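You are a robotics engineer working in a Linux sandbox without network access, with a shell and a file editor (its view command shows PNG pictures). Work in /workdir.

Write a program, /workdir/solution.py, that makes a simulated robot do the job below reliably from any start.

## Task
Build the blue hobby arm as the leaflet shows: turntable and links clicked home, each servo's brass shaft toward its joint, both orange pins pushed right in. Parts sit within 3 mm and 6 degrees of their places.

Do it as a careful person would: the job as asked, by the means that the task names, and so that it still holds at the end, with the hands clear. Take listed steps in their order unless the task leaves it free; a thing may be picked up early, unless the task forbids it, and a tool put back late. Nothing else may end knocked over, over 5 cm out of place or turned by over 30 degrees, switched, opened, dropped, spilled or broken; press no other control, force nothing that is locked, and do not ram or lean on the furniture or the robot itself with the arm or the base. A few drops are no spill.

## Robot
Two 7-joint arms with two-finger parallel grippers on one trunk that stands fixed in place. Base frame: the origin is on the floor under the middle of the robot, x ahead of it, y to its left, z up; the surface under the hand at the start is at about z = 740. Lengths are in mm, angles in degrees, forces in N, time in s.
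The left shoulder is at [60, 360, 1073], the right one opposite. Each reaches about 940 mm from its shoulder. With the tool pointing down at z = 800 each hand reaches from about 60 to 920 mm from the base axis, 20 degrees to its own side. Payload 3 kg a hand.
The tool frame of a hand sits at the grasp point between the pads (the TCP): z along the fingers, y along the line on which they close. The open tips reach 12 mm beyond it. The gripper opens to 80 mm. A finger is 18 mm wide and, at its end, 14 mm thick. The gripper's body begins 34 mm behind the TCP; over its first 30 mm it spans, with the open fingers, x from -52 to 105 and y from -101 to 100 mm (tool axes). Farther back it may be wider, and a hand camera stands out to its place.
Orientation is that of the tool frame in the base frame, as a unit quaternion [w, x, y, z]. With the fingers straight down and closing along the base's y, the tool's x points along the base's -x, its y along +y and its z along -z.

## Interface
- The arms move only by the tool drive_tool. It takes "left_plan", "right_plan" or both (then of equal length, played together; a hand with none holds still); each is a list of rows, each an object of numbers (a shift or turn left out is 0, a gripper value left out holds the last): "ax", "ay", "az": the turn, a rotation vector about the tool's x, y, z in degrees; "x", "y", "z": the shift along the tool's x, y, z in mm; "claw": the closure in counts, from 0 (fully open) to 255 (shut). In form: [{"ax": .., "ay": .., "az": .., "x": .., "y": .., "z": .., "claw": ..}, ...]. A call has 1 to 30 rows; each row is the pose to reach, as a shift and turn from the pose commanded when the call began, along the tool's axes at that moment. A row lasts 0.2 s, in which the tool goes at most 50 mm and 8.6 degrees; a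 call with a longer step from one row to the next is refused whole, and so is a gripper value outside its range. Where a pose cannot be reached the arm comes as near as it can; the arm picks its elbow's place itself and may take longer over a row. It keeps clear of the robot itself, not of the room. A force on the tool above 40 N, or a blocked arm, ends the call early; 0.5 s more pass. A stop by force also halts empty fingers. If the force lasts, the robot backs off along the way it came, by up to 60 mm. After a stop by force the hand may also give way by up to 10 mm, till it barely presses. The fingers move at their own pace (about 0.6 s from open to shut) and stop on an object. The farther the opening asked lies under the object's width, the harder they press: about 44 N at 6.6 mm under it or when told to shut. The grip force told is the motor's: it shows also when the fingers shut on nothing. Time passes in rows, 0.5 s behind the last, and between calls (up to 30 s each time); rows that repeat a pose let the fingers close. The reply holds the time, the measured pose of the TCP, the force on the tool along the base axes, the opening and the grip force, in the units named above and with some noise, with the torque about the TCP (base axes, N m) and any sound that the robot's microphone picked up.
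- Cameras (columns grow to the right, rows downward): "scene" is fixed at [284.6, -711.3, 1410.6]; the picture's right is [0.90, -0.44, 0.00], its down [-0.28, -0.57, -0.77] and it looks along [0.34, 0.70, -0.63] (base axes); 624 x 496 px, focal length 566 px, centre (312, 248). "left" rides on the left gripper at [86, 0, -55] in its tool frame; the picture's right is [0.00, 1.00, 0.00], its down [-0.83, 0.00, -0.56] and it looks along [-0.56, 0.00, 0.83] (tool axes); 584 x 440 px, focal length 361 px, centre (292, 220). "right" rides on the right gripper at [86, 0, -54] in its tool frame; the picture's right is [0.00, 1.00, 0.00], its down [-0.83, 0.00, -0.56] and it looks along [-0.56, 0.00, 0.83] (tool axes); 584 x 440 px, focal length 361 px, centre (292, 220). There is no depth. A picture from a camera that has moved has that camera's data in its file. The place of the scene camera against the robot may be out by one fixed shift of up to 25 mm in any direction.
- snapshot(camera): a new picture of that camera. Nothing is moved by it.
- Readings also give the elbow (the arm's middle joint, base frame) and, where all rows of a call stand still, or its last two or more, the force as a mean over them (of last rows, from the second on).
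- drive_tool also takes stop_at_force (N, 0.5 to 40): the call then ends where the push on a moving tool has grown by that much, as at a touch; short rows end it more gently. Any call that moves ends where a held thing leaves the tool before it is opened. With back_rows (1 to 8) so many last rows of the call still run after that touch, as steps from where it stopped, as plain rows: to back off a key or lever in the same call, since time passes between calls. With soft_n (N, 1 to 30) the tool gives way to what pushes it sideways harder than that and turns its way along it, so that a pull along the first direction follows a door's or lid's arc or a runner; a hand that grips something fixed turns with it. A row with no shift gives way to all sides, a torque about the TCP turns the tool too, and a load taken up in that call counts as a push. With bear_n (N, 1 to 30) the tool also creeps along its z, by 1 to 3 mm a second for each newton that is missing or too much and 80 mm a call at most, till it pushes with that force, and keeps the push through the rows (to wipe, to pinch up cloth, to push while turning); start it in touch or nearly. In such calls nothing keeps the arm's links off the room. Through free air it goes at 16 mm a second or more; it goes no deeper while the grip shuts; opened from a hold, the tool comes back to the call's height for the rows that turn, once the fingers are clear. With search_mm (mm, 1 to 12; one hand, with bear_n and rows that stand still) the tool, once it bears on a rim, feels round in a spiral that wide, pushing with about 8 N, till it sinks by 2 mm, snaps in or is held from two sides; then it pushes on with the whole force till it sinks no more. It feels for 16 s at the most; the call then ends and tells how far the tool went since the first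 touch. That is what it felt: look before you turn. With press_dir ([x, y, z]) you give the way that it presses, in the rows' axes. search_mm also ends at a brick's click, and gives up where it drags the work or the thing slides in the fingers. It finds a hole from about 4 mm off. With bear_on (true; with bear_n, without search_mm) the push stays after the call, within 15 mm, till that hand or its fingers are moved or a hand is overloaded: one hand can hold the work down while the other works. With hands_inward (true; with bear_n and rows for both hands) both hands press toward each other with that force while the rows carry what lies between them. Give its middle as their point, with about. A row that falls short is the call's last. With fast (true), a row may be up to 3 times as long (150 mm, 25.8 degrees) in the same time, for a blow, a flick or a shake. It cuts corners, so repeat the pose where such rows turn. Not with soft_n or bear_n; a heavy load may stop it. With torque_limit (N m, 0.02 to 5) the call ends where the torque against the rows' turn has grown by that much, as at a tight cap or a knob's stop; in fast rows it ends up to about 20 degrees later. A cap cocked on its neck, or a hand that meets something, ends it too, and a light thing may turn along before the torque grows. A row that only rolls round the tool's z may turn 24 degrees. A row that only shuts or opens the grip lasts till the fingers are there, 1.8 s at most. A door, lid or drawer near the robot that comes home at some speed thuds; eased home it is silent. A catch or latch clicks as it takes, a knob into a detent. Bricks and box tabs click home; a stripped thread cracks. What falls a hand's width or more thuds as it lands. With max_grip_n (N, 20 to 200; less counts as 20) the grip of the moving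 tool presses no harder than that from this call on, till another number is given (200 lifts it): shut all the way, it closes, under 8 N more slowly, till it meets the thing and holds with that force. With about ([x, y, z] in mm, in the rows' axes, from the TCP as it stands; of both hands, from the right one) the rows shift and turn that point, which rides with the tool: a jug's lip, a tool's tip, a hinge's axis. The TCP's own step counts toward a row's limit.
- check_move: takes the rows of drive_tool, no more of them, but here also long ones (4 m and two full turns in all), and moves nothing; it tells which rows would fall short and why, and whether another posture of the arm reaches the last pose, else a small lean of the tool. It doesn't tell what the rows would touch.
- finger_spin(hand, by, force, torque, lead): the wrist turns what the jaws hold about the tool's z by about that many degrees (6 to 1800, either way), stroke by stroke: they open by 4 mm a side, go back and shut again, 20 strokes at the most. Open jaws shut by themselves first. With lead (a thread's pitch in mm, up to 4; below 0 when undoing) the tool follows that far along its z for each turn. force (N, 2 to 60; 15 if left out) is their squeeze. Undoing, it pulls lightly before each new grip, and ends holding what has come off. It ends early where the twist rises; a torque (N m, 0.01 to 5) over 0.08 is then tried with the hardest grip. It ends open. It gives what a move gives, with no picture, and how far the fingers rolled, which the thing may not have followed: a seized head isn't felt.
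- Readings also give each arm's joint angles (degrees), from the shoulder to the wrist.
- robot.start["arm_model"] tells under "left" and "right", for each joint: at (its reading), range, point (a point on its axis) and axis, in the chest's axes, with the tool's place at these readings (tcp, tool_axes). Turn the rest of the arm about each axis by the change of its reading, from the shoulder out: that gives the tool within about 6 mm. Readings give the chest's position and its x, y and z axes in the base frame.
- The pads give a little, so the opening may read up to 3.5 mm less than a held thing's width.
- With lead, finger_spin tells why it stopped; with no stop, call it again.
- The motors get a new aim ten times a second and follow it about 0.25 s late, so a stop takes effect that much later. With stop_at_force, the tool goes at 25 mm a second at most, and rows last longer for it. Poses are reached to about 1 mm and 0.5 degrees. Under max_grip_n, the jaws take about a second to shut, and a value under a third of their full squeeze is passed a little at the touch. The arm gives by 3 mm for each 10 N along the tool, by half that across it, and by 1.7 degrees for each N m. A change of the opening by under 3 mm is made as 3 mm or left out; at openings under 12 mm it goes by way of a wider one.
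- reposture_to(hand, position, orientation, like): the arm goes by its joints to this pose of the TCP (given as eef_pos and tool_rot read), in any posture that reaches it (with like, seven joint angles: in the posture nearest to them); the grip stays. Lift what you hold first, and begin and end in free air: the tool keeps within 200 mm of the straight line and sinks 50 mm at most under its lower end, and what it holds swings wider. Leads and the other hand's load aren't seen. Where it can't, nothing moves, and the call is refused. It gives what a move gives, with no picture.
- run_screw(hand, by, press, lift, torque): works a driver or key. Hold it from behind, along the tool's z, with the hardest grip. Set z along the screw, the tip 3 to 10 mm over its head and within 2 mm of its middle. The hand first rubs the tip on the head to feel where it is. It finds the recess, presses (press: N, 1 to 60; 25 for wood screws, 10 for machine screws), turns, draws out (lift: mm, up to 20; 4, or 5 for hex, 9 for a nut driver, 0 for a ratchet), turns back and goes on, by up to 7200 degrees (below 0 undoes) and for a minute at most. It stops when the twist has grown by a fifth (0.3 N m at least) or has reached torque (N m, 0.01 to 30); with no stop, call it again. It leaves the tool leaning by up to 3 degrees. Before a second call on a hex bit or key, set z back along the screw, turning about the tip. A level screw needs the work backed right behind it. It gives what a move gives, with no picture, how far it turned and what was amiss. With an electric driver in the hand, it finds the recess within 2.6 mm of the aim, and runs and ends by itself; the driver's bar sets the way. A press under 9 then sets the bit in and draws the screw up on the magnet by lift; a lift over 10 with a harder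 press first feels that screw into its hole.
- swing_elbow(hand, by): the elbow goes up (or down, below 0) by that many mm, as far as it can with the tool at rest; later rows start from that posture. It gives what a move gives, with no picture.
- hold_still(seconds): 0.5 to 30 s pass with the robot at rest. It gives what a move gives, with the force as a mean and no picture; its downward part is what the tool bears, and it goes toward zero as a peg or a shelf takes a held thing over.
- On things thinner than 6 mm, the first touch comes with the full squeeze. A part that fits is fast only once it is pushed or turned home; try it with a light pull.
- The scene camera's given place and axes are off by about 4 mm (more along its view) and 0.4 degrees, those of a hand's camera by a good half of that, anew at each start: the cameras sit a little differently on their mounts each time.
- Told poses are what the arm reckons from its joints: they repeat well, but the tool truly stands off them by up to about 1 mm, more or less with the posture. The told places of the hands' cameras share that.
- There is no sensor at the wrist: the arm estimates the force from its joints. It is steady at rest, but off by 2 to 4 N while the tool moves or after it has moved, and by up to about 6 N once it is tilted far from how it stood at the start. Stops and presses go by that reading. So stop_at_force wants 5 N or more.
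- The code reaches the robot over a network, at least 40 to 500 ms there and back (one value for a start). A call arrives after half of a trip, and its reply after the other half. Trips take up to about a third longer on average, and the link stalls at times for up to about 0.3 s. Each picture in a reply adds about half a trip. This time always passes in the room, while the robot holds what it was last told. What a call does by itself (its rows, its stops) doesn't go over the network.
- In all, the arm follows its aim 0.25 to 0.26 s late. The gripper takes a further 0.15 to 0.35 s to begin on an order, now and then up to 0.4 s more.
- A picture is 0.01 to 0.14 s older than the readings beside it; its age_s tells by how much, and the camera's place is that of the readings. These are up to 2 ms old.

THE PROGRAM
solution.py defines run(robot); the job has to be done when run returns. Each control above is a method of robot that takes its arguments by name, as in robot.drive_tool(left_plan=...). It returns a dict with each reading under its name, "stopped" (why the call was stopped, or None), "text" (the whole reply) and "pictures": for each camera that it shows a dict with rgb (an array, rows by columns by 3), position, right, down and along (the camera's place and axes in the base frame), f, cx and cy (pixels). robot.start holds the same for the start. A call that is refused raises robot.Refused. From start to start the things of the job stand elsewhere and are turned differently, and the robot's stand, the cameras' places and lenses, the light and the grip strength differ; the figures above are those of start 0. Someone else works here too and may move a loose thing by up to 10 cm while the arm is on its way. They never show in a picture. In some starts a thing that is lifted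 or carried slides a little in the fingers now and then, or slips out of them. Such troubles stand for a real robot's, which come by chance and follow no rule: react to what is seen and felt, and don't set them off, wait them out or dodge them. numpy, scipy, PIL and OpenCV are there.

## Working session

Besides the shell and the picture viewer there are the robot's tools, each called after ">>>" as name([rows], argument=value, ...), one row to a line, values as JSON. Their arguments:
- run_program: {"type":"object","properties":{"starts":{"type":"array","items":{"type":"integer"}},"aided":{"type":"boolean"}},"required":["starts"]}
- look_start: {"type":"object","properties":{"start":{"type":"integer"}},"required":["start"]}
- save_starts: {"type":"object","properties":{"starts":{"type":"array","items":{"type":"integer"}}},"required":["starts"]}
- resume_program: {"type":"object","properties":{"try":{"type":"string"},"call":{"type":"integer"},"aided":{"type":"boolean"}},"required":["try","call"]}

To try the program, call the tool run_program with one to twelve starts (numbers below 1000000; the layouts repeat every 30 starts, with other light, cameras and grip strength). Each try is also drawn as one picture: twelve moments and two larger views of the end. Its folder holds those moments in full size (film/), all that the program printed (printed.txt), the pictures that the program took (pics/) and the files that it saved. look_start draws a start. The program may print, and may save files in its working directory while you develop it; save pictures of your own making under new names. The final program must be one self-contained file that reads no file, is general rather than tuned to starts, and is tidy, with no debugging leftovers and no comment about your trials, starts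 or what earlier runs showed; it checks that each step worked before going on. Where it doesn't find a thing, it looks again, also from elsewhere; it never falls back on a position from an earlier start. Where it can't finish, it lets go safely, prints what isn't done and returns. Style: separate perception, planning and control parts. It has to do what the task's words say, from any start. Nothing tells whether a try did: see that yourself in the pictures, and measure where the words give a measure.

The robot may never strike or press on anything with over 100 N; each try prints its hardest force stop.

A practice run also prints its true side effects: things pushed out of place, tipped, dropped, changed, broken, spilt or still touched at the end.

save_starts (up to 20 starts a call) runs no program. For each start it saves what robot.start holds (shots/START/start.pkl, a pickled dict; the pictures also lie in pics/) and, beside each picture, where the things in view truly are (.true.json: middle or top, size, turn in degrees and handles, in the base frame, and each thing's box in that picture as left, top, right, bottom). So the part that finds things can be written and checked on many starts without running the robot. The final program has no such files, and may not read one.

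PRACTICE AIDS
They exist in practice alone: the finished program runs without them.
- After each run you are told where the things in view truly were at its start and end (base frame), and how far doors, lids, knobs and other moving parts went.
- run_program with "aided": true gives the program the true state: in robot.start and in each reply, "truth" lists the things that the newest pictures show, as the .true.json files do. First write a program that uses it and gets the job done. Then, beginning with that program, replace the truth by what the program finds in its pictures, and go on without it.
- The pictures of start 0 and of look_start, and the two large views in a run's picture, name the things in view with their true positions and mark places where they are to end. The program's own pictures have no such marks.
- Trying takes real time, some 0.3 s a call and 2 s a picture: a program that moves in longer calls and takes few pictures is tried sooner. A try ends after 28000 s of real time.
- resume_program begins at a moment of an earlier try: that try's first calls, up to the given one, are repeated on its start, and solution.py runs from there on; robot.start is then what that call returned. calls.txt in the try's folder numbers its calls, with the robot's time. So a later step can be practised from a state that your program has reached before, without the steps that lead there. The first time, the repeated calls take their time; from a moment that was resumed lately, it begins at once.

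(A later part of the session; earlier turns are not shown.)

>>> run_program(starts=[149,150,151,152,153,154,155,156])

```text
start 149: the program ran to its end; ended at 1955 s after 1046 calls; force stops 0; side effects: none; picture: runs/063_start149/film.png
truly, at the start (base frame, mm): base motor middle [436.0, 47.0, 755.0], turned 37.0 degrees; ring bearing middle [441.0, -200.0, 745.0], turned -46.0 degrees; large servo middle [753.0, -4.0, 760.0], turned 44.0 degrees; small servo middle [522.0, -123.0, 752.0], turned -76.0 degrees; gripper palm middle [618.0, -429.0, 756.0], turned 112.0 degrees; gripper finger middle [331.0, -180.0, 749.0], turned -147.0 degrees; gripper finger middle [625.0, -263.0, 749.0], turned -66.0 degrees; joint pin middle [499.0, -80.0, 748.0], turned -118.0 degrees; joint pin middle [543.0, -180.0, 748.0], turned -96.0 degrees; turntable middle [647.0, 34.0, 766.0], turned 91.0 degrees; upper arm link middle [679.0, -75.0, 759.0], turned 102.0 degrees; forearm link middle [734.0, -149.0, 753.0], turned 153.0 degrees; finger stand middle [565.0, -355.0, 747.0], turned -90.0 degrees; grease tin middle [675.0, 350.0, 748.0], turned -80.0 degrees; link stand middle [735.0, -235.0, 753.0], turned -90.0 degrees; target cup middle [545.0, -510.0, 762.0], turned 90.0 degrees
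truly, at the end (base frame, mm): large servo middle [638.0, -86.0, 796.0], turned -91.0 degrees; small servo middle [632.0, -113.0, 887.0], turned -91.0 degrees; gripper palm middle [606.0, -206.0, 908.0], turned -89.0 degrees; gripper finger middle [583.0, -232.0, 914.0], turned -91.0 degrees; gripper finger middle [628.0, -231.0, 914.0], turned -89.0 degrees; joint pin middle [595.0, -85.0, 806.0], turned -92.0 degrees; joint pin middle [595.0, -113.0, 894.0], turned -90.0 degrees; turntable middle [620.0, -85.0, 796.0], turned -91.0 degrees; upper arm link middle [619.0, -102.0, 843.0], turned -90.0 degrees; forearm link middle [605.0, -160.0, 884.0], turned -89.0 degrees; finger stand middle [565.0, -355.0, 747.0], turned -90.0 degrees; link stand middle [735.0, -235.0, 753.0], turned -90.0 degrees; target cup middle [545.0, -510.0, 762.0], turned 90.0 degrees; target cup middle [655.0, -510.0, 762.0], turned 90.0 degrees; target cup middle [545.0, -590.0, 762.0], turned 90.0 degrees; target cup middle [655.0, -590.0, 762.0], turned 90.0 degrees
truly, parts that move: white spares box right back ear turns from 90 (shut) to 0 (open) degrees: 0 at the start, 0 to 0 on the way, 0 at the end; white spares box inner wall turns from 90 (shut) to 0 (open) degrees: -0 at the start, -0 to -0 on the way, -0 at the end; white spares box right front ear turns from 90 (shut) to 0 (open) degrees: -0 at the start, -0 to -0 on the way, -0 at the end; white spares box front wall turns from 90 (shut) to 0 (open) degrees: -0 at the start, -0 to -0 on the way, -0 at the end; white spares box wall top turns from 90 (shut) to 0 (open) degrees: -0 at the start, -0 to -0 on the way, -0 at the end; white spares box right side turns from 90 (shut) to 0 (open) degrees: -0 at the start, -0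 to -0 on the way, -0 at the end
1046 calls 1598s; lay upper arm; lay small servo; lay gripper finger; 110:the base motor is not where it was.; handover; 596:pop; RECLICK; 1043:The arm is built.

start 150: the program ran to its end; ended at 2133 s after 1013 calls; force stops 0; side effects: none; picture: runs/063_start150/film.png
truly, at the start (base frame, mm): base motor middle [529.0, 177.0, 755.0], turned 86.0 degrees; ring bearing middle [530.0, 70.0, 745.0], turned 128.0 degrees; large servo middle [766.0, 106.0, 760.0], turned 129.0 degrees; small servo middle [578.0, -11.0, 752.0], turned 29.0 degrees; gripper palm middle [880.0, -288.0, 756.0], turned 68.0 degrees; gripper finger middle [718.0, -245.0, 749.0], turned -7.0 degrees; gripper finger middle [533.0, -346.0, 749.0], turned -23.0 degrees; joint pin middle [690.0, -179.0, 748.0], turned -117.0 degrees; joint pin middle [682.0, -69.0, 748.0], turned -94.0 degrees; turntable middle [682.0, 136.0, 766.0], turned -100.0 degrees; upper arm link middle [750.0, 0.0, 759.0], turned 88.0 degrees; forearm link middle [798.0, -144.0, 753.0], turned -155.0 degrees; finger stand middle [615.0, -255.0, 747.0], turned -90.0 degrees; target cup middle [595.0, -410.0, 762.0], turned 90.0 degrees; target cup middle [705.0, -410.0, 762.0], turned 90.0 degrees; link stand middle [785.0, -135.0, 753.0], turned -90.0 degrees
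truly, at the end (base frame, mm): large servo middle [688.0, 16.0, 796.0], turned -89.0 degrees; small servo middle [682.0, -13.0, 887.0], turned -89.0 degrees; gripper palm middle [655.0, -106.0, 908.0], turned -90.0 degrees; gripper finger middle [676.0, -132.0, 914.0], turned -92.0 degrees; gripper finger middle [632.0, -131.0, 914.0], turned -91.0 degrees; joint pin middle [645.0, -14.0, 894.0], turned -89.0 degrees; joint pin middle [645.0, 15.0, 806.0], turned -90.0 degrees; turntable middle [670.0, 15.0, 796.0], turned -90.0 degrees; upper arm link middle [669.0, -2.0, 843.0], turned -90.0 degrees; forearm link middle [655.0, -60.0, 884.0], turned -89.0 degrees; finger stand middle [615.0, -255.0, 747.0], turned -90.0 degrees; target cup middle [595.0, -410.0, 762.0], turned 90.0 degrees; target cup middle [705.0, -410.0, 762.0], turned 90.0 degrees; link stand middle [785.0, -135.0, 753.0], turned -90.0 degrees; target cup middle [595.0, -490.0, 762.0], turned 90.0 degrees; target cup middle [705.0, -490.0, 762.0], turned 90.0 degrees
truly, parts that move: white spares box right front ear turns from 90 (shut) to 0 (open) degrees: -0 at the start, -0 to -0 on the way, -0 at the end; white spares box right side turns from 90 (shut) to 0 (open) degrees: -0 at the start, -0 to -0 on the way, -0 at the end; white spares box inner wall turns from 90 (shut) to 0 (open) degrees: -0 at the start, -0 to -0 on the way, -0 at the end; white spares box right back ear turns from 90 (shut) to 0 (open) degrees: 0 at the start, 0 to 0 on the way, 0 at the end; white spares box wall top turns from 90 (shut) to 0 (open) degrees: -0 at the start, -0 to -0 on the way, -0 at the end; white spares box right lid wing turns from 90 (shut) to 0 (open) degrees: 0 at the start, 0 to 0 on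 the way, 0 at the end
1011 calls 1623s; lay joint pin; lay joint pin; lay small servo; handover; handover; 1008:The arm is built.

start 151: the program ran to its end; ended at 2012 s after 1041 calls; force stops 0; side effects: none; picture: runs/063_start151/film.png
truly, at the start (base frame, mm): base motor middle [589.0, 139.0, 755.0], turned -72.0 degrees; ring bearing middle [572.0, 19.0, 745.0], turned -91.0 degrees; large servo middle [655.0, 98.0, 760.0], turned -98.0 degrees; small servo middle [603.0, 83.0, 752.0], turned 142.0 degrees; gripper palm middle [511.0, -91.0, 756.0], turned 98.0 degrees; gripper finger middle [666.0, -104.0, 749.0], turned 16.0 degrees; gripper finger middle [404.0, -48.0, 749.0], turned 37.0 degrees; joint pin middle [584.0, -61.0, 748.0], turned -95.0 degrees; joint pin middle [655.0, -176.0, 748.0], turned -100.0 degrees; turntable middle [792.0, 206.0, 766.0], turned -138.0 degrees; upper arm link middle [729.0, 10.0, 756.0], turned -147.0 degrees; forearm link middle [752.0, -129.0, 754.0], turned -77.0 degrees; screw pack middle [605.0, 445.0, 748.0], turned -98.0 degrees; finger stand middle [615.0, -255.0, 747.0], turned -90.0 degrees; link stand middle [777.0, -148.0, 753.0], turned -90.0 degrees; white spares box right front ear middle [569.0, 553.0, 741.0], turned to -0.0 degrees (shut 90.0, open 0.0)
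truly, at the end (base frame, mm): ring bearing middle [670.0, 14.0, 765.0], turned -113.0 degrees; large servo middle [688.0, 15.0, 796.0], turned -90.0 degrees; small servo middle [682.0, -13.0, 887.0], turned -90.0 degrees; gripper palm middle [653.0, -106.0, 908.0], turned -90.0 degrees; gripper finger middle [631.0, -132.0, 914.0], turned -89.0 degrees; gripper finger middle [675.0, -131.0, 914.0], turned -89.0 degrees; joint pin middle [645.0, 15.0, 806.0], turned -91.0 degrees; joint pin middle [645.0, -13.0, 894.0], turned -89.0 degrees; turntable middle [670.0, 15.0, 796.0], turned -90.0 degrees; upper arm link middle [669.0, -2.0, 843.0], turned -90.0 degrees; forearm link middle [654.0, -60.0, 884.0], turned -90.0 degrees; screw pack middle [605.0, 445.0, 748.0], turned -98.0 degrees; finger stand middle [615.0, -255.0, 747.0], turned -90.0 degrees; link stand middle [778.0, -148.0, 753.0], turned -90.0 degrees; white spares box right front ear middle [569.0, 553.0, 741.0], turned to -0.0 degrees (shut 90.0, open 0.0); grease tin middle [725.0, 450.0, 748.0], turned -80.0 degrees
truly, parts that move: white spares box right front ear turns from 90 (shut) to 0 (open) degrees: -0 at the start, -0 to -0 on the way, -0 at the end; white spares box inner wall turns from 90 (shut) to 0 (open) degrees: -0 at the start, -0 to -0 on the way, -0 at the end; white spares box wall top turns from 90 (shut) to 0 (open) degrees: -0 at the start, -0 to -0 on the way, -0 at the end; white spares box right side turns from 90 (shut) to 0 (open) degrees: -0 at the start, -0 to -0 on the way, -0 at the end; white spares box right back ear turns from 90 (shut) to 0 (open) degrees: 0 at the start, 0 to 0 on the way, 0 at the end
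1041 calls 1584s; lay large servo; lay upper arm; lay joint pin; lay small servo; lay gripper finger; handover; 1037:The arm is built.

start 152: the program ran to its end; ended at 1862 s after 992 calls; force stops 0; side effects: none; picture: runs/063_start152/film.png
truly, at the start (base frame, mm): base motor middle [674.0, 278.0, 755.0], turned 89.0 degrees; ring bearing middle [607.0, 220.0, 745.0], turned -90.0 degrees; large servo middle [767.0, 144.0, 760.0], turned 14.0 degrees; small servo middle [524.0, 27.0, 752.0], turned -10.0 degrees; gripper palm middle [548.0, -277.0, 756.0], turned 4.0 degrees; gripper finger middle [566.0, 74.0, 749.0], turned 142.0 degrees; gripper finger middle [549.0, -98.0, 749.0], turned -156.0 degrees; joint pin middle [644.0, -24.0, 748.0], turned -75.0 degrees; joint pin middle [582.0, 12.0, 748.0], turned -60.0 degrees; turntable middle [851.0, 222.0, 766.0], turned 82.0 degrees; upper arm link middle [854.0, 96.0, 759.0], turned 13.0 degrees; forearm link middle [851.0, -119.0, 750.0], turned -88.0 degrees; finger stand middle [665.0, -205.0, 747.0], turned -90.0 degrees; screw pack middle [655.0, 495.0, 748.0], turned -98.0 degrees; link stand middle [808.0, -111.0, 753.0], turned -103.0 degrees; target cup middle [645.0, -360.0, 762.0], turned 90.0 degrees
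truly, at the end (base frame, mm): large servo middle [738.0, 67.0, 796.0], turned -87.0 degrees; small servo middle [733.0, 38.0, 887.0], turned -87.0 degrees; gripper palm middle [712.0, -57.0, 908.0], turned -86.0 degrees; gripper finger middle [692.0, -83.0, 914.0], turned -88.0 degrees; gripper finger middle [736.0, -81.0, 914.0], turned -86.0 degrees; joint pin middle [695.0, 63.0, 806.0], turned -89.0 degrees; joint pin middle [697.0, 36.0, 894.0], turned -87.0 degrees; turntable middle [720.0, 65.0, 796.0], turned -87.0 degrees; upper arm link middle [720.0, 48.0, 843.0], turned -86.0 degrees; forearm link middle [709.0, -11.0, 884.0], turned -86.0 degrees; finger stand middle [665.0, -205.0, 747.0], turned -90.0 degrees; screw pack middle [655.0, 495.0, 748.0], turned -98.0 degrees; link stand middle [808.0, -111.0, 753.0], turned -103.0 degrees; target cup middle [645.0, -360.0, 762.0], turned 90.0 degrees; target cup middle [755.0, -360.0, 762.0], turned 90.0 degrees; white spares box right front ear middle [619.0, 603.0, 741.0], turned to -0.0 degrees (shut 90.0, open 0.0)
truly, parts that move: white spares box right front ear turns from 90 (shut) to 0 (open) degrees: -0 at the start, -0 to -0 on the way, -0 at the end; white spares box right side turns from 90 (shut) to 0 (open) degrees: -0 at the start, -0 to -0 on the way, -0 at the end
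992 calls 1518s; handover; lay forearm; handover; 988:The arm is built.

start 153: the program ran to its end; ended at 1833 s after 997 calls; force stops 0; side effects: none; picture: runs/063_start153/film.png
truly, at the start (base frame, mm): base motor middle [578.0, 148.0, 755.0], turned 171.0 degrees; ring bearing middle [550.0, 263.0, 745.0], turned -86.0 degrees; large servo middle [778.0, 236.0, 760.0], turned 23.0 degrees; small servo middle [574.0, -35.0, 752.0], turned -89.0 degrees; gripper palm middle [831.0, -296.0, 756.0], turned 18.0 degrees; gripper finger middle [409.0, -89.0, 749.0], turned 145.0 degrees; gripper finger middle [717.0, -223.0, 749.0], turned 26.0 degrees; joint pin middle [549.0, 48.0, 748.0], turned -84.0 degrees; joint pin middle [648.0, -12.0, 748.0], turned -105.0 degrees; turntable middle [679.0, 252.0, 766.0], turned 67.0 degrees; upper arm link middle [748.0, 74.0, 759.0], turned -133.0 degrees; forearm link middle [702.0, -109.0, 748.0], turned 91.0 degrees; finger stand middle [615.0, -205.0, 747.0], turned -90.0 degrees; target cup middle [595.0, -360.0, 762.0], turned 90.0 degrees; target cup middle [705.0, -360.0, 762.0], turned 90.0 degrees; target cup middle [595.0, -440.0, 762.0], turned 90.0 degrees
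truly, at the end (base frame, mm): large servo middle [688.0, 65.0, 796.0], turned -90.0 degrees; small servo middle [681.0, 37.0, 887.0], turned -91.0 degrees; gripper palm middle [653.0, -56.0, 908.0], turned -91.0 degrees; gripper finger middle [631.0, -82.0, 914.0], turned -89.0 degrees; gripper finger middle [675.0, -82.0, 914.0], turned -90.0 degrees; joint pin middle [645.0, 65.0, 806.0], turned -92.0 degrees; joint pin middle [644.0, 37.0, 894.0], turned -91.0 degrees; turntable middle [670.0, 65.0, 796.0], turned -91.0 degrees; upper arm link middle [669.0, 48.0, 843.0], turned -91.0 degrees; forearm link middle [654.0, -10.0, 884.0], turned -90.0 degrees; finger stand middle [615.0, -205.0, 747.0], turned -90.0 degrees; target cup middle [595.0, -360.0, 762.0], turned 90.0 degrees; target cup middle [705.0, -360.0, 762.0], turned 90.0 degrees; target cup middle [595.0, -440.0, 762.0], turned 90.0 degrees; target cup middle [705.0, -440.0, 762.0], turned 90.0 degrees; link stand middle [785.0, -85.0, 753.0], turned -90.0 degrees
truly, parts that move: white spares box inner wall turns from 90 (shut) to 0 (open) degrees: -0 at the start, -0 to -0 on the way, -0 at the end; white spares box right lid wing turns from 90 (shut) to 0 (open) degrees: 0 at the start, 0 to 0 on the way, 0 at the end; white spares box right front ear turns from 90 (shut) to 0 (open) degrees: -0 at the start, -0 to -0 on the way, -0 at the end; white spares box right side turns from 90 (shut) to 0 (open) degrees: -0 at the start, -0 to -0 on the way, -0 at the end; white spares box right back ear turns from 90 (shut) to 0 (open) degrees: 0 at the start, 0 to 0 on the way, 0 at the end
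996 calls 1560s; lay upper arm; lay joint pin; handover; 992:The arm is built.

start 154: the program ran to its end; ended at 2209 s after 1023 calls; force stops 0; side effects: none; picture: runs/063_start154/film.png
truly, at the start (base frame, mm): base motor middle [457.0, 134.0, 755.0], turned -14.0 degrees; ring bearing middle [546.0, 30.0, 745.0], turned -95.0 degrees; large servo middle [825.0, 50.0, 760.0], turned -12.0 degrees; small servo middle [595.0, -117.0, 752.0], turned 142.0 degrees; gripper palm middle [839.0, -407.0, 756.0], turned -51.0 degrees; gripper finger middle [653.0, -213.0, 749.0], turned 51.0 degrees; gripper finger middle [642.0, -155.0, 749.0], turned -165.0 degrees; joint pin middle [561.0, -64.0, 748.0], turned -122.0 degrees; joint pin middle [530.0, -186.0, 748.0], turned -64.0 degrees; turntable middle [673.0, 97.0, 766.0], turned 168.0 degrees; upper arm link middle [781.0, -90.0, 768.0], turned 173.0 degrees; forearm link middle [735.0, -221.0, 752.0], turned 19.0 degrees; finger stand middle [615.0, -305.0, 747.0], turned -90.0 degrees; screw pack middle [605.0, 395.0, 748.0], turned -98.0 degrees; target cup middle [595.0, -460.0, 762.0], turned 90.0 degrees; grease tin middle [725.0, 400.0, 748.0], turned -80.0 degrees
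truly, at the end (base frame, mm): large servo middle [688.0, -35.0, 796.0], turned -91.0 degrees; small servo middle [681.0, -63.0, 887.0], turned -90.0 degrees; gripper palm middle [654.0, -156.0, 908.0], turned -89.0 degrees; gripper finger middle [632.0, -181.0, 914.0], turned -90.0 degrees; gripper finger middle [677.0, -181.0, 914.0], turned -89.0 degrees; joint pin middle [645.0, -35.0, 806.0], turned -93.0 degrees; joint pin middle [645.0, -63.0, 894.0], turned -89.0 degrees; turntable middle [670.0, -35.0, 796.0], turned -90.0 degrees; upper arm link middle [669.0, -52.0, 843.0], turned -90.0 degrees; forearm link middle [654.0, -110.0, 884.0], turned -90.0 degrees; finger stand middle [615.0, -305.0, 747.0], turned -90.0 degrees; screw pack middle [605.0, 395.0, 748.0], turned -98.0 degrees; target cup middle [595.0, -460.0, 762.0], turned 90.0 degrees; white spares box right front ear middle [569.0, 503.0, 741.0], turned to -0.0 degrees (shut 90.0, open 0.0); target cup middle [705.0, -460.0, 762.0], turned 90.0 degrees; target cup middle [595.0, -540.0, 762.0], turned 90.0 degrees
truly, parts that move: white spares box inner wall turns from 90 (shut) to 0 (open) degrees: -0 at the start, -0 to -0 on the way, -0 at the end; white spares box wall top turns from 90 (shut) to 0 (open) degrees: -0 at the start, -0 to -0 on the way, -0 at the end; white spares box right front ear turns from 90 (shut) to 0 (open) degrees: -0 at the start, -0 to -0 on the way, -0 at the end; white spares box right side turns from 90 (shut) to 0 (open) degrees: -0 at the start, -0 to -0 on the way, -0 at the end; white spares box front wall turns from 90 (shut) to 0 (open) degrees: -0 at the start, -0 to -0 on the way, -0 at the end
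1023 calls 1626s; lay upper arm; lay small servo; lay gripper finger; lay gripper finger; lay large servo; handover; 1020:The arm is built.

start 155: the program ran to its end; ended at 1899 s after 1020 calls; force stops 0; side effects: none; picture: runs/063_start155/film.png
truly, at the start (base frame, mm): base motor middle [523.0, 123.0, 755.0], turned 157.0 degrees; ring bearing middle [319.0, 92.0, 745.0], turned 97.0 degrees; large servo middle [733.0, 96.0, 760.0], turned 118.0 degrees; small servo middle [634.0, -138.0, 752.0], turned 44.0 degrees; gripper palm middle [406.0, 40.0, 756.0], turned 169.0 degrees; gripper finger middle [615.0, -84.0, 749.0], turned 164.0 degrees; gripper finger middle [492.0, -320.0, 749.0], turned -63.0 degrees; joint pin middle [506.0, -50.0, 748.0], turned -120.0 degrees; joint pin middle [511.0, -120.0, 748.0], turned -57.0 degrees; turntable middle [693.0, 207.0, 766.0], turned 73.0 degrees; upper arm link middle [751.0, -18.0, 759.0], turned -54.0 degrees; forearm link middle [744.0, -259.0, 753.0], turned -178.0 degrees; finger stand middle [565.0, -255.0, 747.0], turned -90.0 degrees; link stand middle [739.0, -173.0, 753.0], turned -89.0 degrees; target cup middle [655.0, -410.0, 762.0], turned 90.0 degrees; target cup middle [545.0, -410.0, 762.0], turned 90.0 degrees
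truly, at the end (base frame, mm): large servo middle [638.0, 15.0, 796.0], turned -91.0 degrees; small servo middle [632.0, -13.0, 887.0], turned -90.0 degrees; gripper palm middle [604.0, -106.0, 908.0], turned -89.0 degrees; gripper finger middle [582.0, -132.0, 914.0], turned -89.0 degrees; gripper finger middle [626.0, -131.0, 914.0], turned -88.0 degrees; joint pin middle [595.0, 16.0, 806.0], turned -96.0 degrees; joint pin middle [594.0, -12.0, 894.0], turned -91.0 degrees; turntable middle [620.0, 15.0, 796.0], turned -91.0 degrees; upper arm link middle [619.0, -2.0, 843.0], turned -91.0 degrees; forearm link middle [603.0, -60.0, 884.0], turned -90.0 degrees; finger stand middle [565.0, -255.0, 747.0], turned -90.0 degrees; link stand middle [739.0, -173.0, 753.0], turned -89.0 degrees; target cup middle [655.0, -410.0, 762.0], turned 90.0 degrees; target cup middle [545.0, -410.0, 762.0], turned 90.0 degrees; target cup middle [655.0, -490.0, 762.0], turned 90.0 degrees; target cup middle [545.0, -490.0, 762.0], turned 90.0 degrees
truly, parts that move: white spares box right side turns from 90 (shut) to 0 (open) degrees: -0 at the start, -0 to -0 on the way, -0 at the end; white spares box inner wall turns from 90 (shut) to 0 (open) degrees: -0 at the start, -0 to -0 on the way, -0 at the end; white spares box right lid wing turns from 90 (shut) to 0 (open) degrees: 0 at the start, 0 to 0 on the way, 0 at the end; white spares box right front ear turns from 90 (shut) to 0 (open) degrees: -0 at the start, -0 to -0 on the way, -0 at the end; white spares box wall top turns from 90 (shut) to 0 (open) degrees: -0 at the start, -0 to -0 on the way, -0 at the end; white spares box right back ear turns from 90 (shut) to 0 (open) degrees: 0 at the start, 0 to 0 on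 the way, 0 at the end; white spares box front wall turns from 90 (shut) to 0 (open) degrees: -0 at the start, -0 to -0 on the way, -0 at the end
1020 calls 1557s; lay gripper finger; handover; handover; lay small servo; 1016:The arm is built.

start 156: the program ran to its end; ended at 2245 s after 1017 calls; force stops 0; side effects: none; picture: runs/063_start156/film.png
truly, at the start (base frame, mm): base motor middle [623.0, -169.0, 755.0], turned -110.0 degrees; ring bearing middle [481.0, -32.0, 745.0], turned 39.0 degrees; large servo middle [760.0, 251.0, 760.0], turned -145.0 degrees; small servo middle [583.0, 50.0, 752.0], turned -126.0 degrees; gripper palm middle [717.0, 170.0, 756.0], turned 1.0 degrees; gripper finger middle [681.0, -54.0, 749.0], turned -146.0 degrees; gripper finger middle [611.0, -277.0, 752.0], turned -165.0 degrees; joint pin middle [512.0, 50.0, 748.0], turned -105.0 degrees; joint pin middle [704.0, -126.0, 748.0], turned -110.0 degrees; turntable middle [557.0, 241.0, 766.0], turned -180.0 degrees; upper arm link middle [845.0, 64.0, 759.0], turned -98.0 degrees; forearm link middle [785.0, -103.0, 764.0], turned -90.0 degrees; target cup middle [595.0, -360.0, 762.0], turned 90.0 degrees; finger stand middle [668.0, -251.0, 747.0], turned -82.0 degrees; target cup middle [595.0, -440.0, 762.0], turned 90.0 degrees; target cup middle [705.0, -360.0, 762.0], turned 90.0 degrees
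truly, at the end (base frame, mm): large servo middle [688.0, 65.0, 796.0], turned -90.0 degrees; small servo middle [682.0, 37.0, 887.0], turned -90.0 degrees; gripper palm middle [654.0, -57.0, 908.0], turned -89.0 degrees; gripper finger middle [677.0, -82.0, 914.0], turned -89.0 degrees; gripper finger middle [632.0, -83.0, 914.0], turned -90.0 degrees; joint pin middle [645.0, 65.0, 806.0], turned -92.0 degrees; joint pin middle [645.0, 36.0, 894.0], turned -88.0 degrees; turntable middle [670.0, 65.0, 796.0], turned -90.0 degrees; upper arm link middle [669.0, 48.0, 843.0], turned -90.0 degrees; forearm link middle [654.0, -11.0, 884.0], turned -90.0 degrees; target cup middle [595.0, -360.0, 762.0], turned 90.0 degrees; finger stand middle [668.0, -251.0, 747.0], turned -82.0 degrees; target cup middle [595.0, -440.0, 762.0], turned 90.0 degrees; target cup middle [705.0, -360.0, 762.0], turned 90.0 degrees; screw pack middle [605.0, 495.0, 748.0], turned -98.0 degrees; target cup middle [705.0, -440.0, 762.0], turned 90.0 degrees
truly, parts that move: white spares box inner wall turns from 90 (shut) to 0 (open) degrees: -0 at the start, -0 to -0 on the way, -0 at the end; white spares box right side turns from 90 (shut) to 0 (open) degrees: -0 at the start, -0 to -0 on the way, -0 at the end; white spares box right back ear turns from 90 (shut) to 0 (open) degrees: 0 at the start, 0 to 0 on the way, 0 at the end; white spares box wall top turns from 90 (shut) to 0 (open) degrees: -0 at the start, -0 to -0 on the way, -0 at the end; white spares box right front ear turns from 90 (shut) to 0 (open) degrees: -0 at the start, -0 to -0 on the way, -0 at the end; white spares box right lid wing turns from 90 (shut) to 0 (open) degrees: 0 at the start, 0 to 0 on the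 way, 0 at the end
1017 calls 1603s; lay joint pin; lay small servo; lay gripper palm; lay gripper finger; lay upper arm; 936:the gripper finger has slid in the jaws.; 1013:The arm is built.
```

```bash
cd /workdir; ls; ls runs | tail -20; cat runs/063_start152/log.txt | head -150
```

```text
__pycache__
dev
m.png
m2.png
m3.png
m_scene.png
o000_review.jpg
pics
runs
shots
solution.py
src
start0
051_start147
052_start147
053_start147
054_start147
055_start147
056_start147
057_start147
058_start147
059_start147
060_start147
061_start147
062_start147
063_start149
063_start150
063_start151
063_start152
063_start153
063_start154
063_start155
063_start156
[56 74s] search leaflet (array([298., -45., 121.]), array([ 0., -0.,  1.]))
[56 75s] search leaflet (array([ 298., -675.,  121.]), array([ 0., -0.,  1.]))
[56 85s] search turntable (array([131., 156.,  14.]), array([-0., -0.,  1.]))
[56 92s] search link stand (array([  88., -177.,    1.]), array([ 0., -0.,  1.]))
[56 102s] search finger stand (array([ -55., -270.,   -4.]), array([ 0., -0.,  1.]))
[56 130s] search upper arm (array([134.,  31.,   7.]), array([ 0.97,  0.  , -0.25]))
[56 154s] search forearm (array([ 130., -185.,   -2.]), array([-0.03,  0.99,  0.12]))
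[56 173s] search gripper palm (array([-171., -342.,    4.]), array([-0.25, -0.  ,  0.97]))
[56 186s] search gripper finger (array([-154.,    9.,   -3.]), array([-0.21,  0.  ,  0.98]))
[56 197s] search gripper finger (array([-171., -164.,   -3.]), array([-0.21,  0.01,  0.98]))
[56 214s] search large servo (array([47., 77.,  8.]), array([ 0.01, -0.  ,  1.  ]))
[56 226s] search small servo (array([-196.,  -39.,    1.]), array([-0.01,  0.02, -1.  ]))
[56 238s] search ring bearing (array([-112.,  155.,   -7.]), array([ 0., -0.,  1.]))
[56 253s] search base motor (array([-46., 213.,   3.]), array([-0.  , -0.01,  1.  ]))
[56 266s] search joint pin (array([-76., -89.,  -4.]), array([ 0., -1., -0.]))
[56 278s] search joint pin (array([-137.,  -54.,   -4.]), array([-0.01, -1.  , -0.  ]))
[56 297s] CHECKPOINT
[56 297s] base [720.24  65.28 740.  ] good 0.6336141944926404 missing [] views 24
[56 397s] crowded []
[56 397s] CHECKPOINT
[62 415s] review base motor sup 0.72 [0.65, 0.79] like 0.94 n 330 wob [0.2, 0.2] [-0.1, 0.6, 0.1, -0.6, 0.9, 0.1]
[62 415s] misplacement out/aside/angle [ -4.92 218.2    0.7 ]
[62 431s] GRASP base motor left grip [ 0.  0. 21.] w28 tilt 1 open 42 cost 0.1+0.2 at [674.6 278.7 760.7]
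[63 432s]     drive l {} [702.2, 288.6, 804.1] F [1.7, 0.7, -0.4] w 42.0 
[65 435s] review base motor sup 0.71 [0.66, 0.79, 0.7] like 0.92 n 495 wob [0.2, 0.3, 0.2] [0.1, -0.0, -0.1, 0.0, -0.1, 0.0]
[66 436s]     drive l {} [675.3, 280.0, 793.2] F [-0.2, 1.2, -0.9] w 42.0 
[67 437s]     drive l {'stop_at_force': 7} [675.3, 278.4, 760.0] F [1.8, -0.5, 0.0] w 42.0 
[68 437s]     drive l {} [675.3, 278.3, 760.0] F [1.6, -0.9, 0.0] w 26.8 
[69 439s]     drive l {'stop_at_force': 15} [675.2, 277.9, 820.4] F [-0.7, 1.1, -1.8] w 26.8 
[69 439s] CHECKPOINT
[69 440s] FIT base motor left grip [ 0.  0. 21.] w28 tilt 0 open 42 cost 0.5+1.0 at [720.2  65.3 765.6]
[75 449s] anchor base sup 0.81 [0.82, 0.79] like 0.91 n 855 wob [0.4, 0.1] [0.0, 0.0, -0.0, 0.0, -0.0, 0.0]
[75 449s] in_jaws sup 0.79 [0.81, 0.75] like 0.90 n 168 wob [0.0, 0.0] [0.1, 0.5, -0.4, -0.0, -1.0, 0.0]
[75 450s] misplacement out/aside/angle [23.53  0.44  0.79]
[75 450s] goal [720.7  65.3 765.1]
[76 450s]     drive l {} [720.3, 65.0, 784.6] F [1.2, 1.5, 0.2] w 26.8 
[77 451s]     drive l {} [721.7, 64.6, 779.3] F [0.6, -0.5, 0.3] w 26.8 
[78 452s]     drive l {} [721.6, 64.7, 778.5] F [0.9, 0.3, 0.6] w 26.8 
[79 452s]     drive l {} [720.6, 65.2, 777.2] F [-0.2, 1.1, 0.7] w 26.8 
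[80 453s]     drive l {} [720.6, 65.2, 776.3] F [-0.3, 0.9, 0.5] w 26.8 
[81 453s]     drive l {} [720.6, 65.0, 775.2] F [-0.3, -0.1, 1.2] w 26.8 
[82 454s]     drive l {} [720.4, 65.2, 774.1] F [0.7, -0.2, 1.3] w 26.8 
[83 454s]     drive l {} [720.9, 66.1, 772.7] F [1.4, 0.5, 0.7] w 26.8 
[84 455s]     drive l {} [720.6, 65.0, 771.5] F [1.2, 1.3, 1.1] w 26.8 
[85 455s]     drive l {} [720.5, 65.0, 770.3] F [2.3, 0.9, 1.1] w 26.8 
[86 456s]     drive l {} [720.7, 65.2, 769.4] F [1.7, 0.8, 1.3] w 26.8 
[87 456s]     drive l {} [720.8, 65.3, 767.8] F [2.1, 0.7, 0.8] w 26.8 
[88 457s]     drive l {} [720.6, 65.2, 766.6] F [1.8, 0.0, 0.6] w 26.8 
[89 458s]     drive l {} [720.6, 65.2, 765.6] F [1.3, 0.3, 0.7] w 26.8 
[90 458s]     drive l {} [720.6, 65.2, 765.7] F [1.3, 0.3, 0.8] w 26.8 
[91 459s]     drive l {} [720.8, 65.1, 765.4] F [2.2, 0.2, 2.6] w 26.8 
[92 459s]     drive l {} [720.7, 65.1, 765.4] F [2.2, 0.2, 3.1] w 26.8 
[93 460s]     drive l {} [720.8, 65.1, 765.4] F [0.9, 0.9, 5.4] w 26.8 
[94 461s]     drive l {} [720.9, 65.1, 765.4] F [1.2, 0.7, 5.4] w 26.8 
[95 461s]     drive l {} [721.2, 64.8, 765.0] F [0.4, 1.1, 7.1] w 26.8 
[95 461s] CREEP -0.1/0.7 [-0.2, 1.6, 6.8] 
[96 462s]     drive l {} [721.0, 64.9, 765.0] F [1.9, 0.4, 0.7] w 41.8 
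[97 463s]     drive l {'stop_at_force': 12} [720.5, 65.1, 817.2] F [1.6, 0.2, -0.9] w 41.8 
[103 475s] anchor base sup 0.78 [0.74, 0.81] like 0.93 n 1351 wob [0.3, 0.4] [0.0, 0.0, -0.0, -0.0, -0.0, 0.0]
[103 476s] misplacement out/aside/angle [0.03 0.37 0.12]
[103 477s] CHECKPOINT
[107 486s] review ring bearing sup 0.84 [0.86, 0.81] like 0.96 n 1130 wob [0.1, 0.1] [-0.1, 0.3, -0.1, -0.0, 0.1, 0.1]
[107 486s] misplacement out/aside/angle [-20.28 191.63   0.07]
[107 501s] GRASP ring bearing left grip [ 0.  0. 18.] w58 tilt 0 open 72 cost 0.2+0.4 at [607.9 220.5 757.3]
[108 502s]     drive l {} [611.3, 242.4, 811.2] F [0.6, 1.1, -0.6] w 71.8 
[110 505s] review ring bearing sup 0.83 [0.86, 0.81, 0.82] like 0.94 n 1697 wob [0.1, 0.1, 0.2] [0.1, 0.0, 0.0, -0.0, 0.0, 0.0]
[111 506s]     drive l {} [607.8, 221.3, 790.2] F [1.1, 1.1, -1.1] w 71.8 
[112 506s]     drive l {'stop_at_force': 7} [609.3, 220.1, 758.0] F [0.4, 0.1, 2.2] w 71.8 
[113 507s]     drive l {} [609.3, 220.1, 758.1] F [0.4, 0.1, 2.0] w 56.2 
[114 509s]     drive l {'stop_at_force': 15} [609.4, 220.3, 818.0] F [1.1, 0.1, -2.8] w 56.2 
[114 509s] CHECKPOINT
[114 509s] FIT ring bearing left grip [ 0.  0. 18.] w58 tilt 0 open 72 cost 0.2+0.3 at [720.2  65.3 777.6]
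[120 519s] anchor base sup 0.78 [0.79, 0.76] like 0.88 n 867 wob [0.2, 1.1] [0.0, 0.0, 0.0, 0.0, -0.0, 0.0]
[120 519s] in_jaws sup 0.84 [0.92, 0.7] like 0.91 n 818 wob [0.0, 0.0] [0.8, 0.4, 0.8, -0.2, -0.0, 0.0]
[120 520s] misplacement out/aside/angle [18.37  1.41  0.13]
[120 520s] goal [721.7  65.1 778.4]
[121 521s]     drive l {} [721.3, 64.4, 793.2] F [0.2, 1.3, 0.0] w 56.2 
[122 521s]     drive l {} [722.9, 65.1, 789.2] F [-0.6, 1.2, 0.4] w 56.2 
[123 522s]     drive l {} [722.3, 65.4, 787.6] F [-0.2, 1.6, 0.1] w 56.2 
[124 522s]     drive l {} [722.1, 65.5, 786.5] F [0.0, 1.1, 0.6] w 56.2 
[125 523s]     drive l {} [721.7, 64.7, 785.6] F [0.9, 0.8, 0.0] w 56.2 
[126 523s]     drive l {} [722.2, 65.4, 784.3] F [1.1, 0.4, 0.2] w 56.2 
[127 524s]     drive l {} [721.9, 64.6, 782.9] F [1.2, 1.3, 0.0] w 56.2 
[128 524s]     drive l {} [721.3, 65.1, 782.1] F [0.0, 1.2, -0.8] w 56.2 
[129 525s]     drive l {} [720.9, 65.3, 780.8] F [-0.7, 0.5, -0.2] w 56.2 
[130 525s]     drive l {} [720.9, 65.2, 780.8] F [-0.7, 0.6, -0.2] w 56.2 
[131 526s]     drive l {} [721.9, 65.1, 779.2] F [-0.4, 0.6, 0.1] w 56.2 
[132 526s]     drive l {} [721.9, 65.1, 779.2] F [-0.5, 0.6, 0.2] w 56.2 
[133 527s]     drive l {} [722.0, 64.7, 778.3] F [-0.1, 0.6, 1.7] w 56.2 
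[133 527s] CREEP -0.1/0.5 [0.5, -0.6, 1.3] 
[134 527s]     drive l {} [721.9, 64.7, 778.2] F [0.2, 0.3, 1.0] w 72.2 
[135 528s]     drive l {'stop_at_force': 12} [721.7, 65.1, 832.8] F [0.3, 1.5, -1.4] w 72.2 
[141 537s] anchor base sup 0.75 [0.7, 0.8] like 0.89 n 924 wob [0.5, 0.4] [0.0, -0.0, 0.0, -0.0, -0.0, -0.0]
[141 539s] misplacement out/aside/angle [0.11 0.49 0.08]
[141 539s] CHECKPOINT
[145 545s] review turntable sup 0.77 [0.74, 0.81] like 0.96 n 1434 wob [0.9, 0.6] [0.1, 0.8, 0.2, 0.1, 0.0, 0.2]
[145 545s] misplacement out/aside/angle [-29.67 204.73 172.29]
[145 546s] GRASP turntable left grip [  0. -15.  26.] w32 tilt 10 open 46 cost 0.4+0.5 at [866.  220.4 766.8]
[146 547s]     drive l {} [797.2, 241.7, 820.0] F [1.7, -0.1, -1.0] w 46.2 
[149 549s] review turntable sup 0.77 [0.74, 0.81, 0.76] like 0.97 n 2111 wob [0.8, 0.6, 0.2] [0.1, 0.1, 0.1, -0.0, -0.0, -0.0]
[150 549s]     drive l {} [860.6, 221.0, 800.3] F [1.1, 0.3, 0.0] w 46.2 
[151 550s]     drive l {'stop_at_force': 7} [866.9, 220.5, 766.9] F [0.3, 0.8, 0.9] w 46.2 
[152 551s]     drive l {} [867.0, 220.5, 766.9] F [0.5, 0.8, 0.8] w 31.7 
[153 553s]     drive l {'stop_at_force': 15} [867.2, 220.6, 826.2] F [0.4, -0.5, -1.8] w 31.7 
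[153 553s] CHECKPOINT
[153 553s] FIT turntable left grip [  0. -15.  26.] w32 tilt 10 open 46 cost 0.3+0.5 at [705.6  65.3 796.5]
[159 568s] anchor base sup 0.76 [0.75, 0.78] like 0.74 n 461 wob [0.2, 0.1] [-0.0, -0.0, 0.0, 0.0, 0.0, -0.0]
[159 569s] in_jaws sup 0.71 [0.71, 0.72] like 1.00 n 999 wob [0.1, 0.1] [0.1, 0.5, 0.3, 0.1, 0.0, -0.3]
[159 569s] misplacement out/aside/angle [19.64  1.05  0.67]
[159 569s] goal [704.9  65.  796.8]
[160 570s]     drive l {} [704.4, 64.9, 813.4] F [1.6, 0.4, 0.9] w 31.7 
[161 571s]     drive l {} [705.6, 64.3, 808.6] F [2.6, 0.2, 1.7] w 31.7 
[162 572s]     drive l {} [705.2, 65.0, 806.7] F [1.6, -0.2, 2.6] w 31.7 
[163 572s]     drive l {} [704.9, 65.0, 805.6] F [1.1, 0.6, 2.2] w 31.7 
[164 573s]     drive l {} [705.3, 64.7, 804.5] F [1.7, 1.0, 1.9] w 31.7 
[165 574s]     drive l {} [704.8, 64.9, 803.5] F [1.7, 1.3, 1.7] w 31.7 
[166 575s]     drive l {} [704.9, 65.0, 802.2] F [1.4, 0.9, 1.6] w 31.7 
[167 575s]     drive l {} [704.9, 65.0, 801.2] F [1.7, 0.6, 2.4] w 31.7 
[168 576s]     drive l {} [705.0, 64.8, 800.0] F [0.6, 0.6, 1.7] w 31.7 
[169 577s]     drive l {} [705.0, 65.0, 798.7] F [0.6, 0.8, 2.3] w 31.7 
[170 578s]     drive l {} [705.0, 64.8, 798.3] F [0.5, 0.7, 3.8] w 31.7 
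[171 578s]     drive l {} [705.0, 64.8, 798.2] F [0.0, 0.9, 5.5] w 31.7 
[172 579s]     drive l {} [705.1, 64.8, 798.2] F [0.1, 0.9, 5.5] w 31.7 
[173 580s]     drive l {} [705.2, 64.8, 798.2] F [-0.8, 1.3, 7.3] w 31.7 
[173 580s] CREEP 1.4/0.4 [-3.4, 1.1, 5.6] 
[174 581s]     drive l {} [705.1, 64.9, 798.2] F [0.4, 0.7, 3.0] w 45.7 
[175 582s]     drive l {'stop_at_force': 12} [714.6, 64.8, 850.1] F [0.8, 0.0, -1.2] w 45.7 
[183 591s] anchor base sup 0.76 [0.74, 0.81] like 0.76 n 598 wob [0.7, 0.1] [0.0, 0.0, -0.0, -0.0, -0.0, 0.0]
[183 593s] misplacement out/aside/angle [1.5  0.42 3.51]
[183 593s] PRESS turntable
[184 598s]     drive l {} [737.3, 59.9, 856.1] F [0.6, -0.2, -0.4] w 0.0 
[185 599s] poke left (0, array([710.3,  65.1, 835.2]))
[186 600s] anchor base sup 0.84 [0.84] like 0.95 n 183 wob [0.2] [0.0, 0.0, 0.0, -0.0, -0.0, 0.0]
[187 601s]     drive l {} [710.8, 65.8, 848.4] F [0.2, -0.7, 0.8] w 0.0 
[188 601s]     drive l {} [711.2, 65.5, 843.5] F [-1.4, 0.4, 1.0] w 0.0 
[189 602s]     drive l {} [711.0, 64.9, 838.5] F [1.4, 0.4, 1.5] w 0.0 
[190 602s]     drive l {} [710.9, 65.1, 837.5] F [0.2, 1.0, 1.5] w 0.0 
[191 602s]     drive l {} [711.0, 65.0, 836.2] F [-0.5, 0.8, 1.7] w 0.0 
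[192 603s]     drive l {} [711.1, 64.9, 836.2] F [-0.5, 0.8, 4.2] w 0.0 
[193 603s]     drive l {} [711.2, 64.9, 836.1] F [-1.2, 1.1, 5.9] w 0.0 
[194 604s]     drive l {} [711.3, 64.7, 836.1] F [-2.1, 1.4, 7.7] w 0.0 
[195 604s]     drive l {} [711.4, 64.6, 836.1] F [-3.0, 2.0, 9.5] w 0.0 
[196 605s]     drive l {} [711.2, 64.5, 836.0] F [-1.9, 1.5, 12.1] w 0.0 
[197 605s]     drive l {} [711.5, 64.3, 835.9] F [-5.5, 2.6, 13.9] w 0.0 
[198 606s]     drive l {} [711.4, 64.4, 835.8] F [-4.3, 2.4, 15.2] w 0.0 
[199 606s]     drive l {} [711.1, 64.5, 835.8] F [-2.0, 1.6, 16.1] w 0.0 
[200 607s]     drive l {} [711.2, 64.4, 835.7] F [-3.0, 2.0, 18.7] w 0.0 
[201 608s]     drive l {} [711.2, 64.4, 835.7] F [-2.9, 1.9, 20.0] w 0.0 
[202 608s]     drive l {} [710.7, 64.5, 834.7] F [-5.2, 3.9, 22.8] w 0.0 heard: snap
[202 608s] CREEP 6.9/0.8 [-6.6, 3.5, 21.3] snap
```

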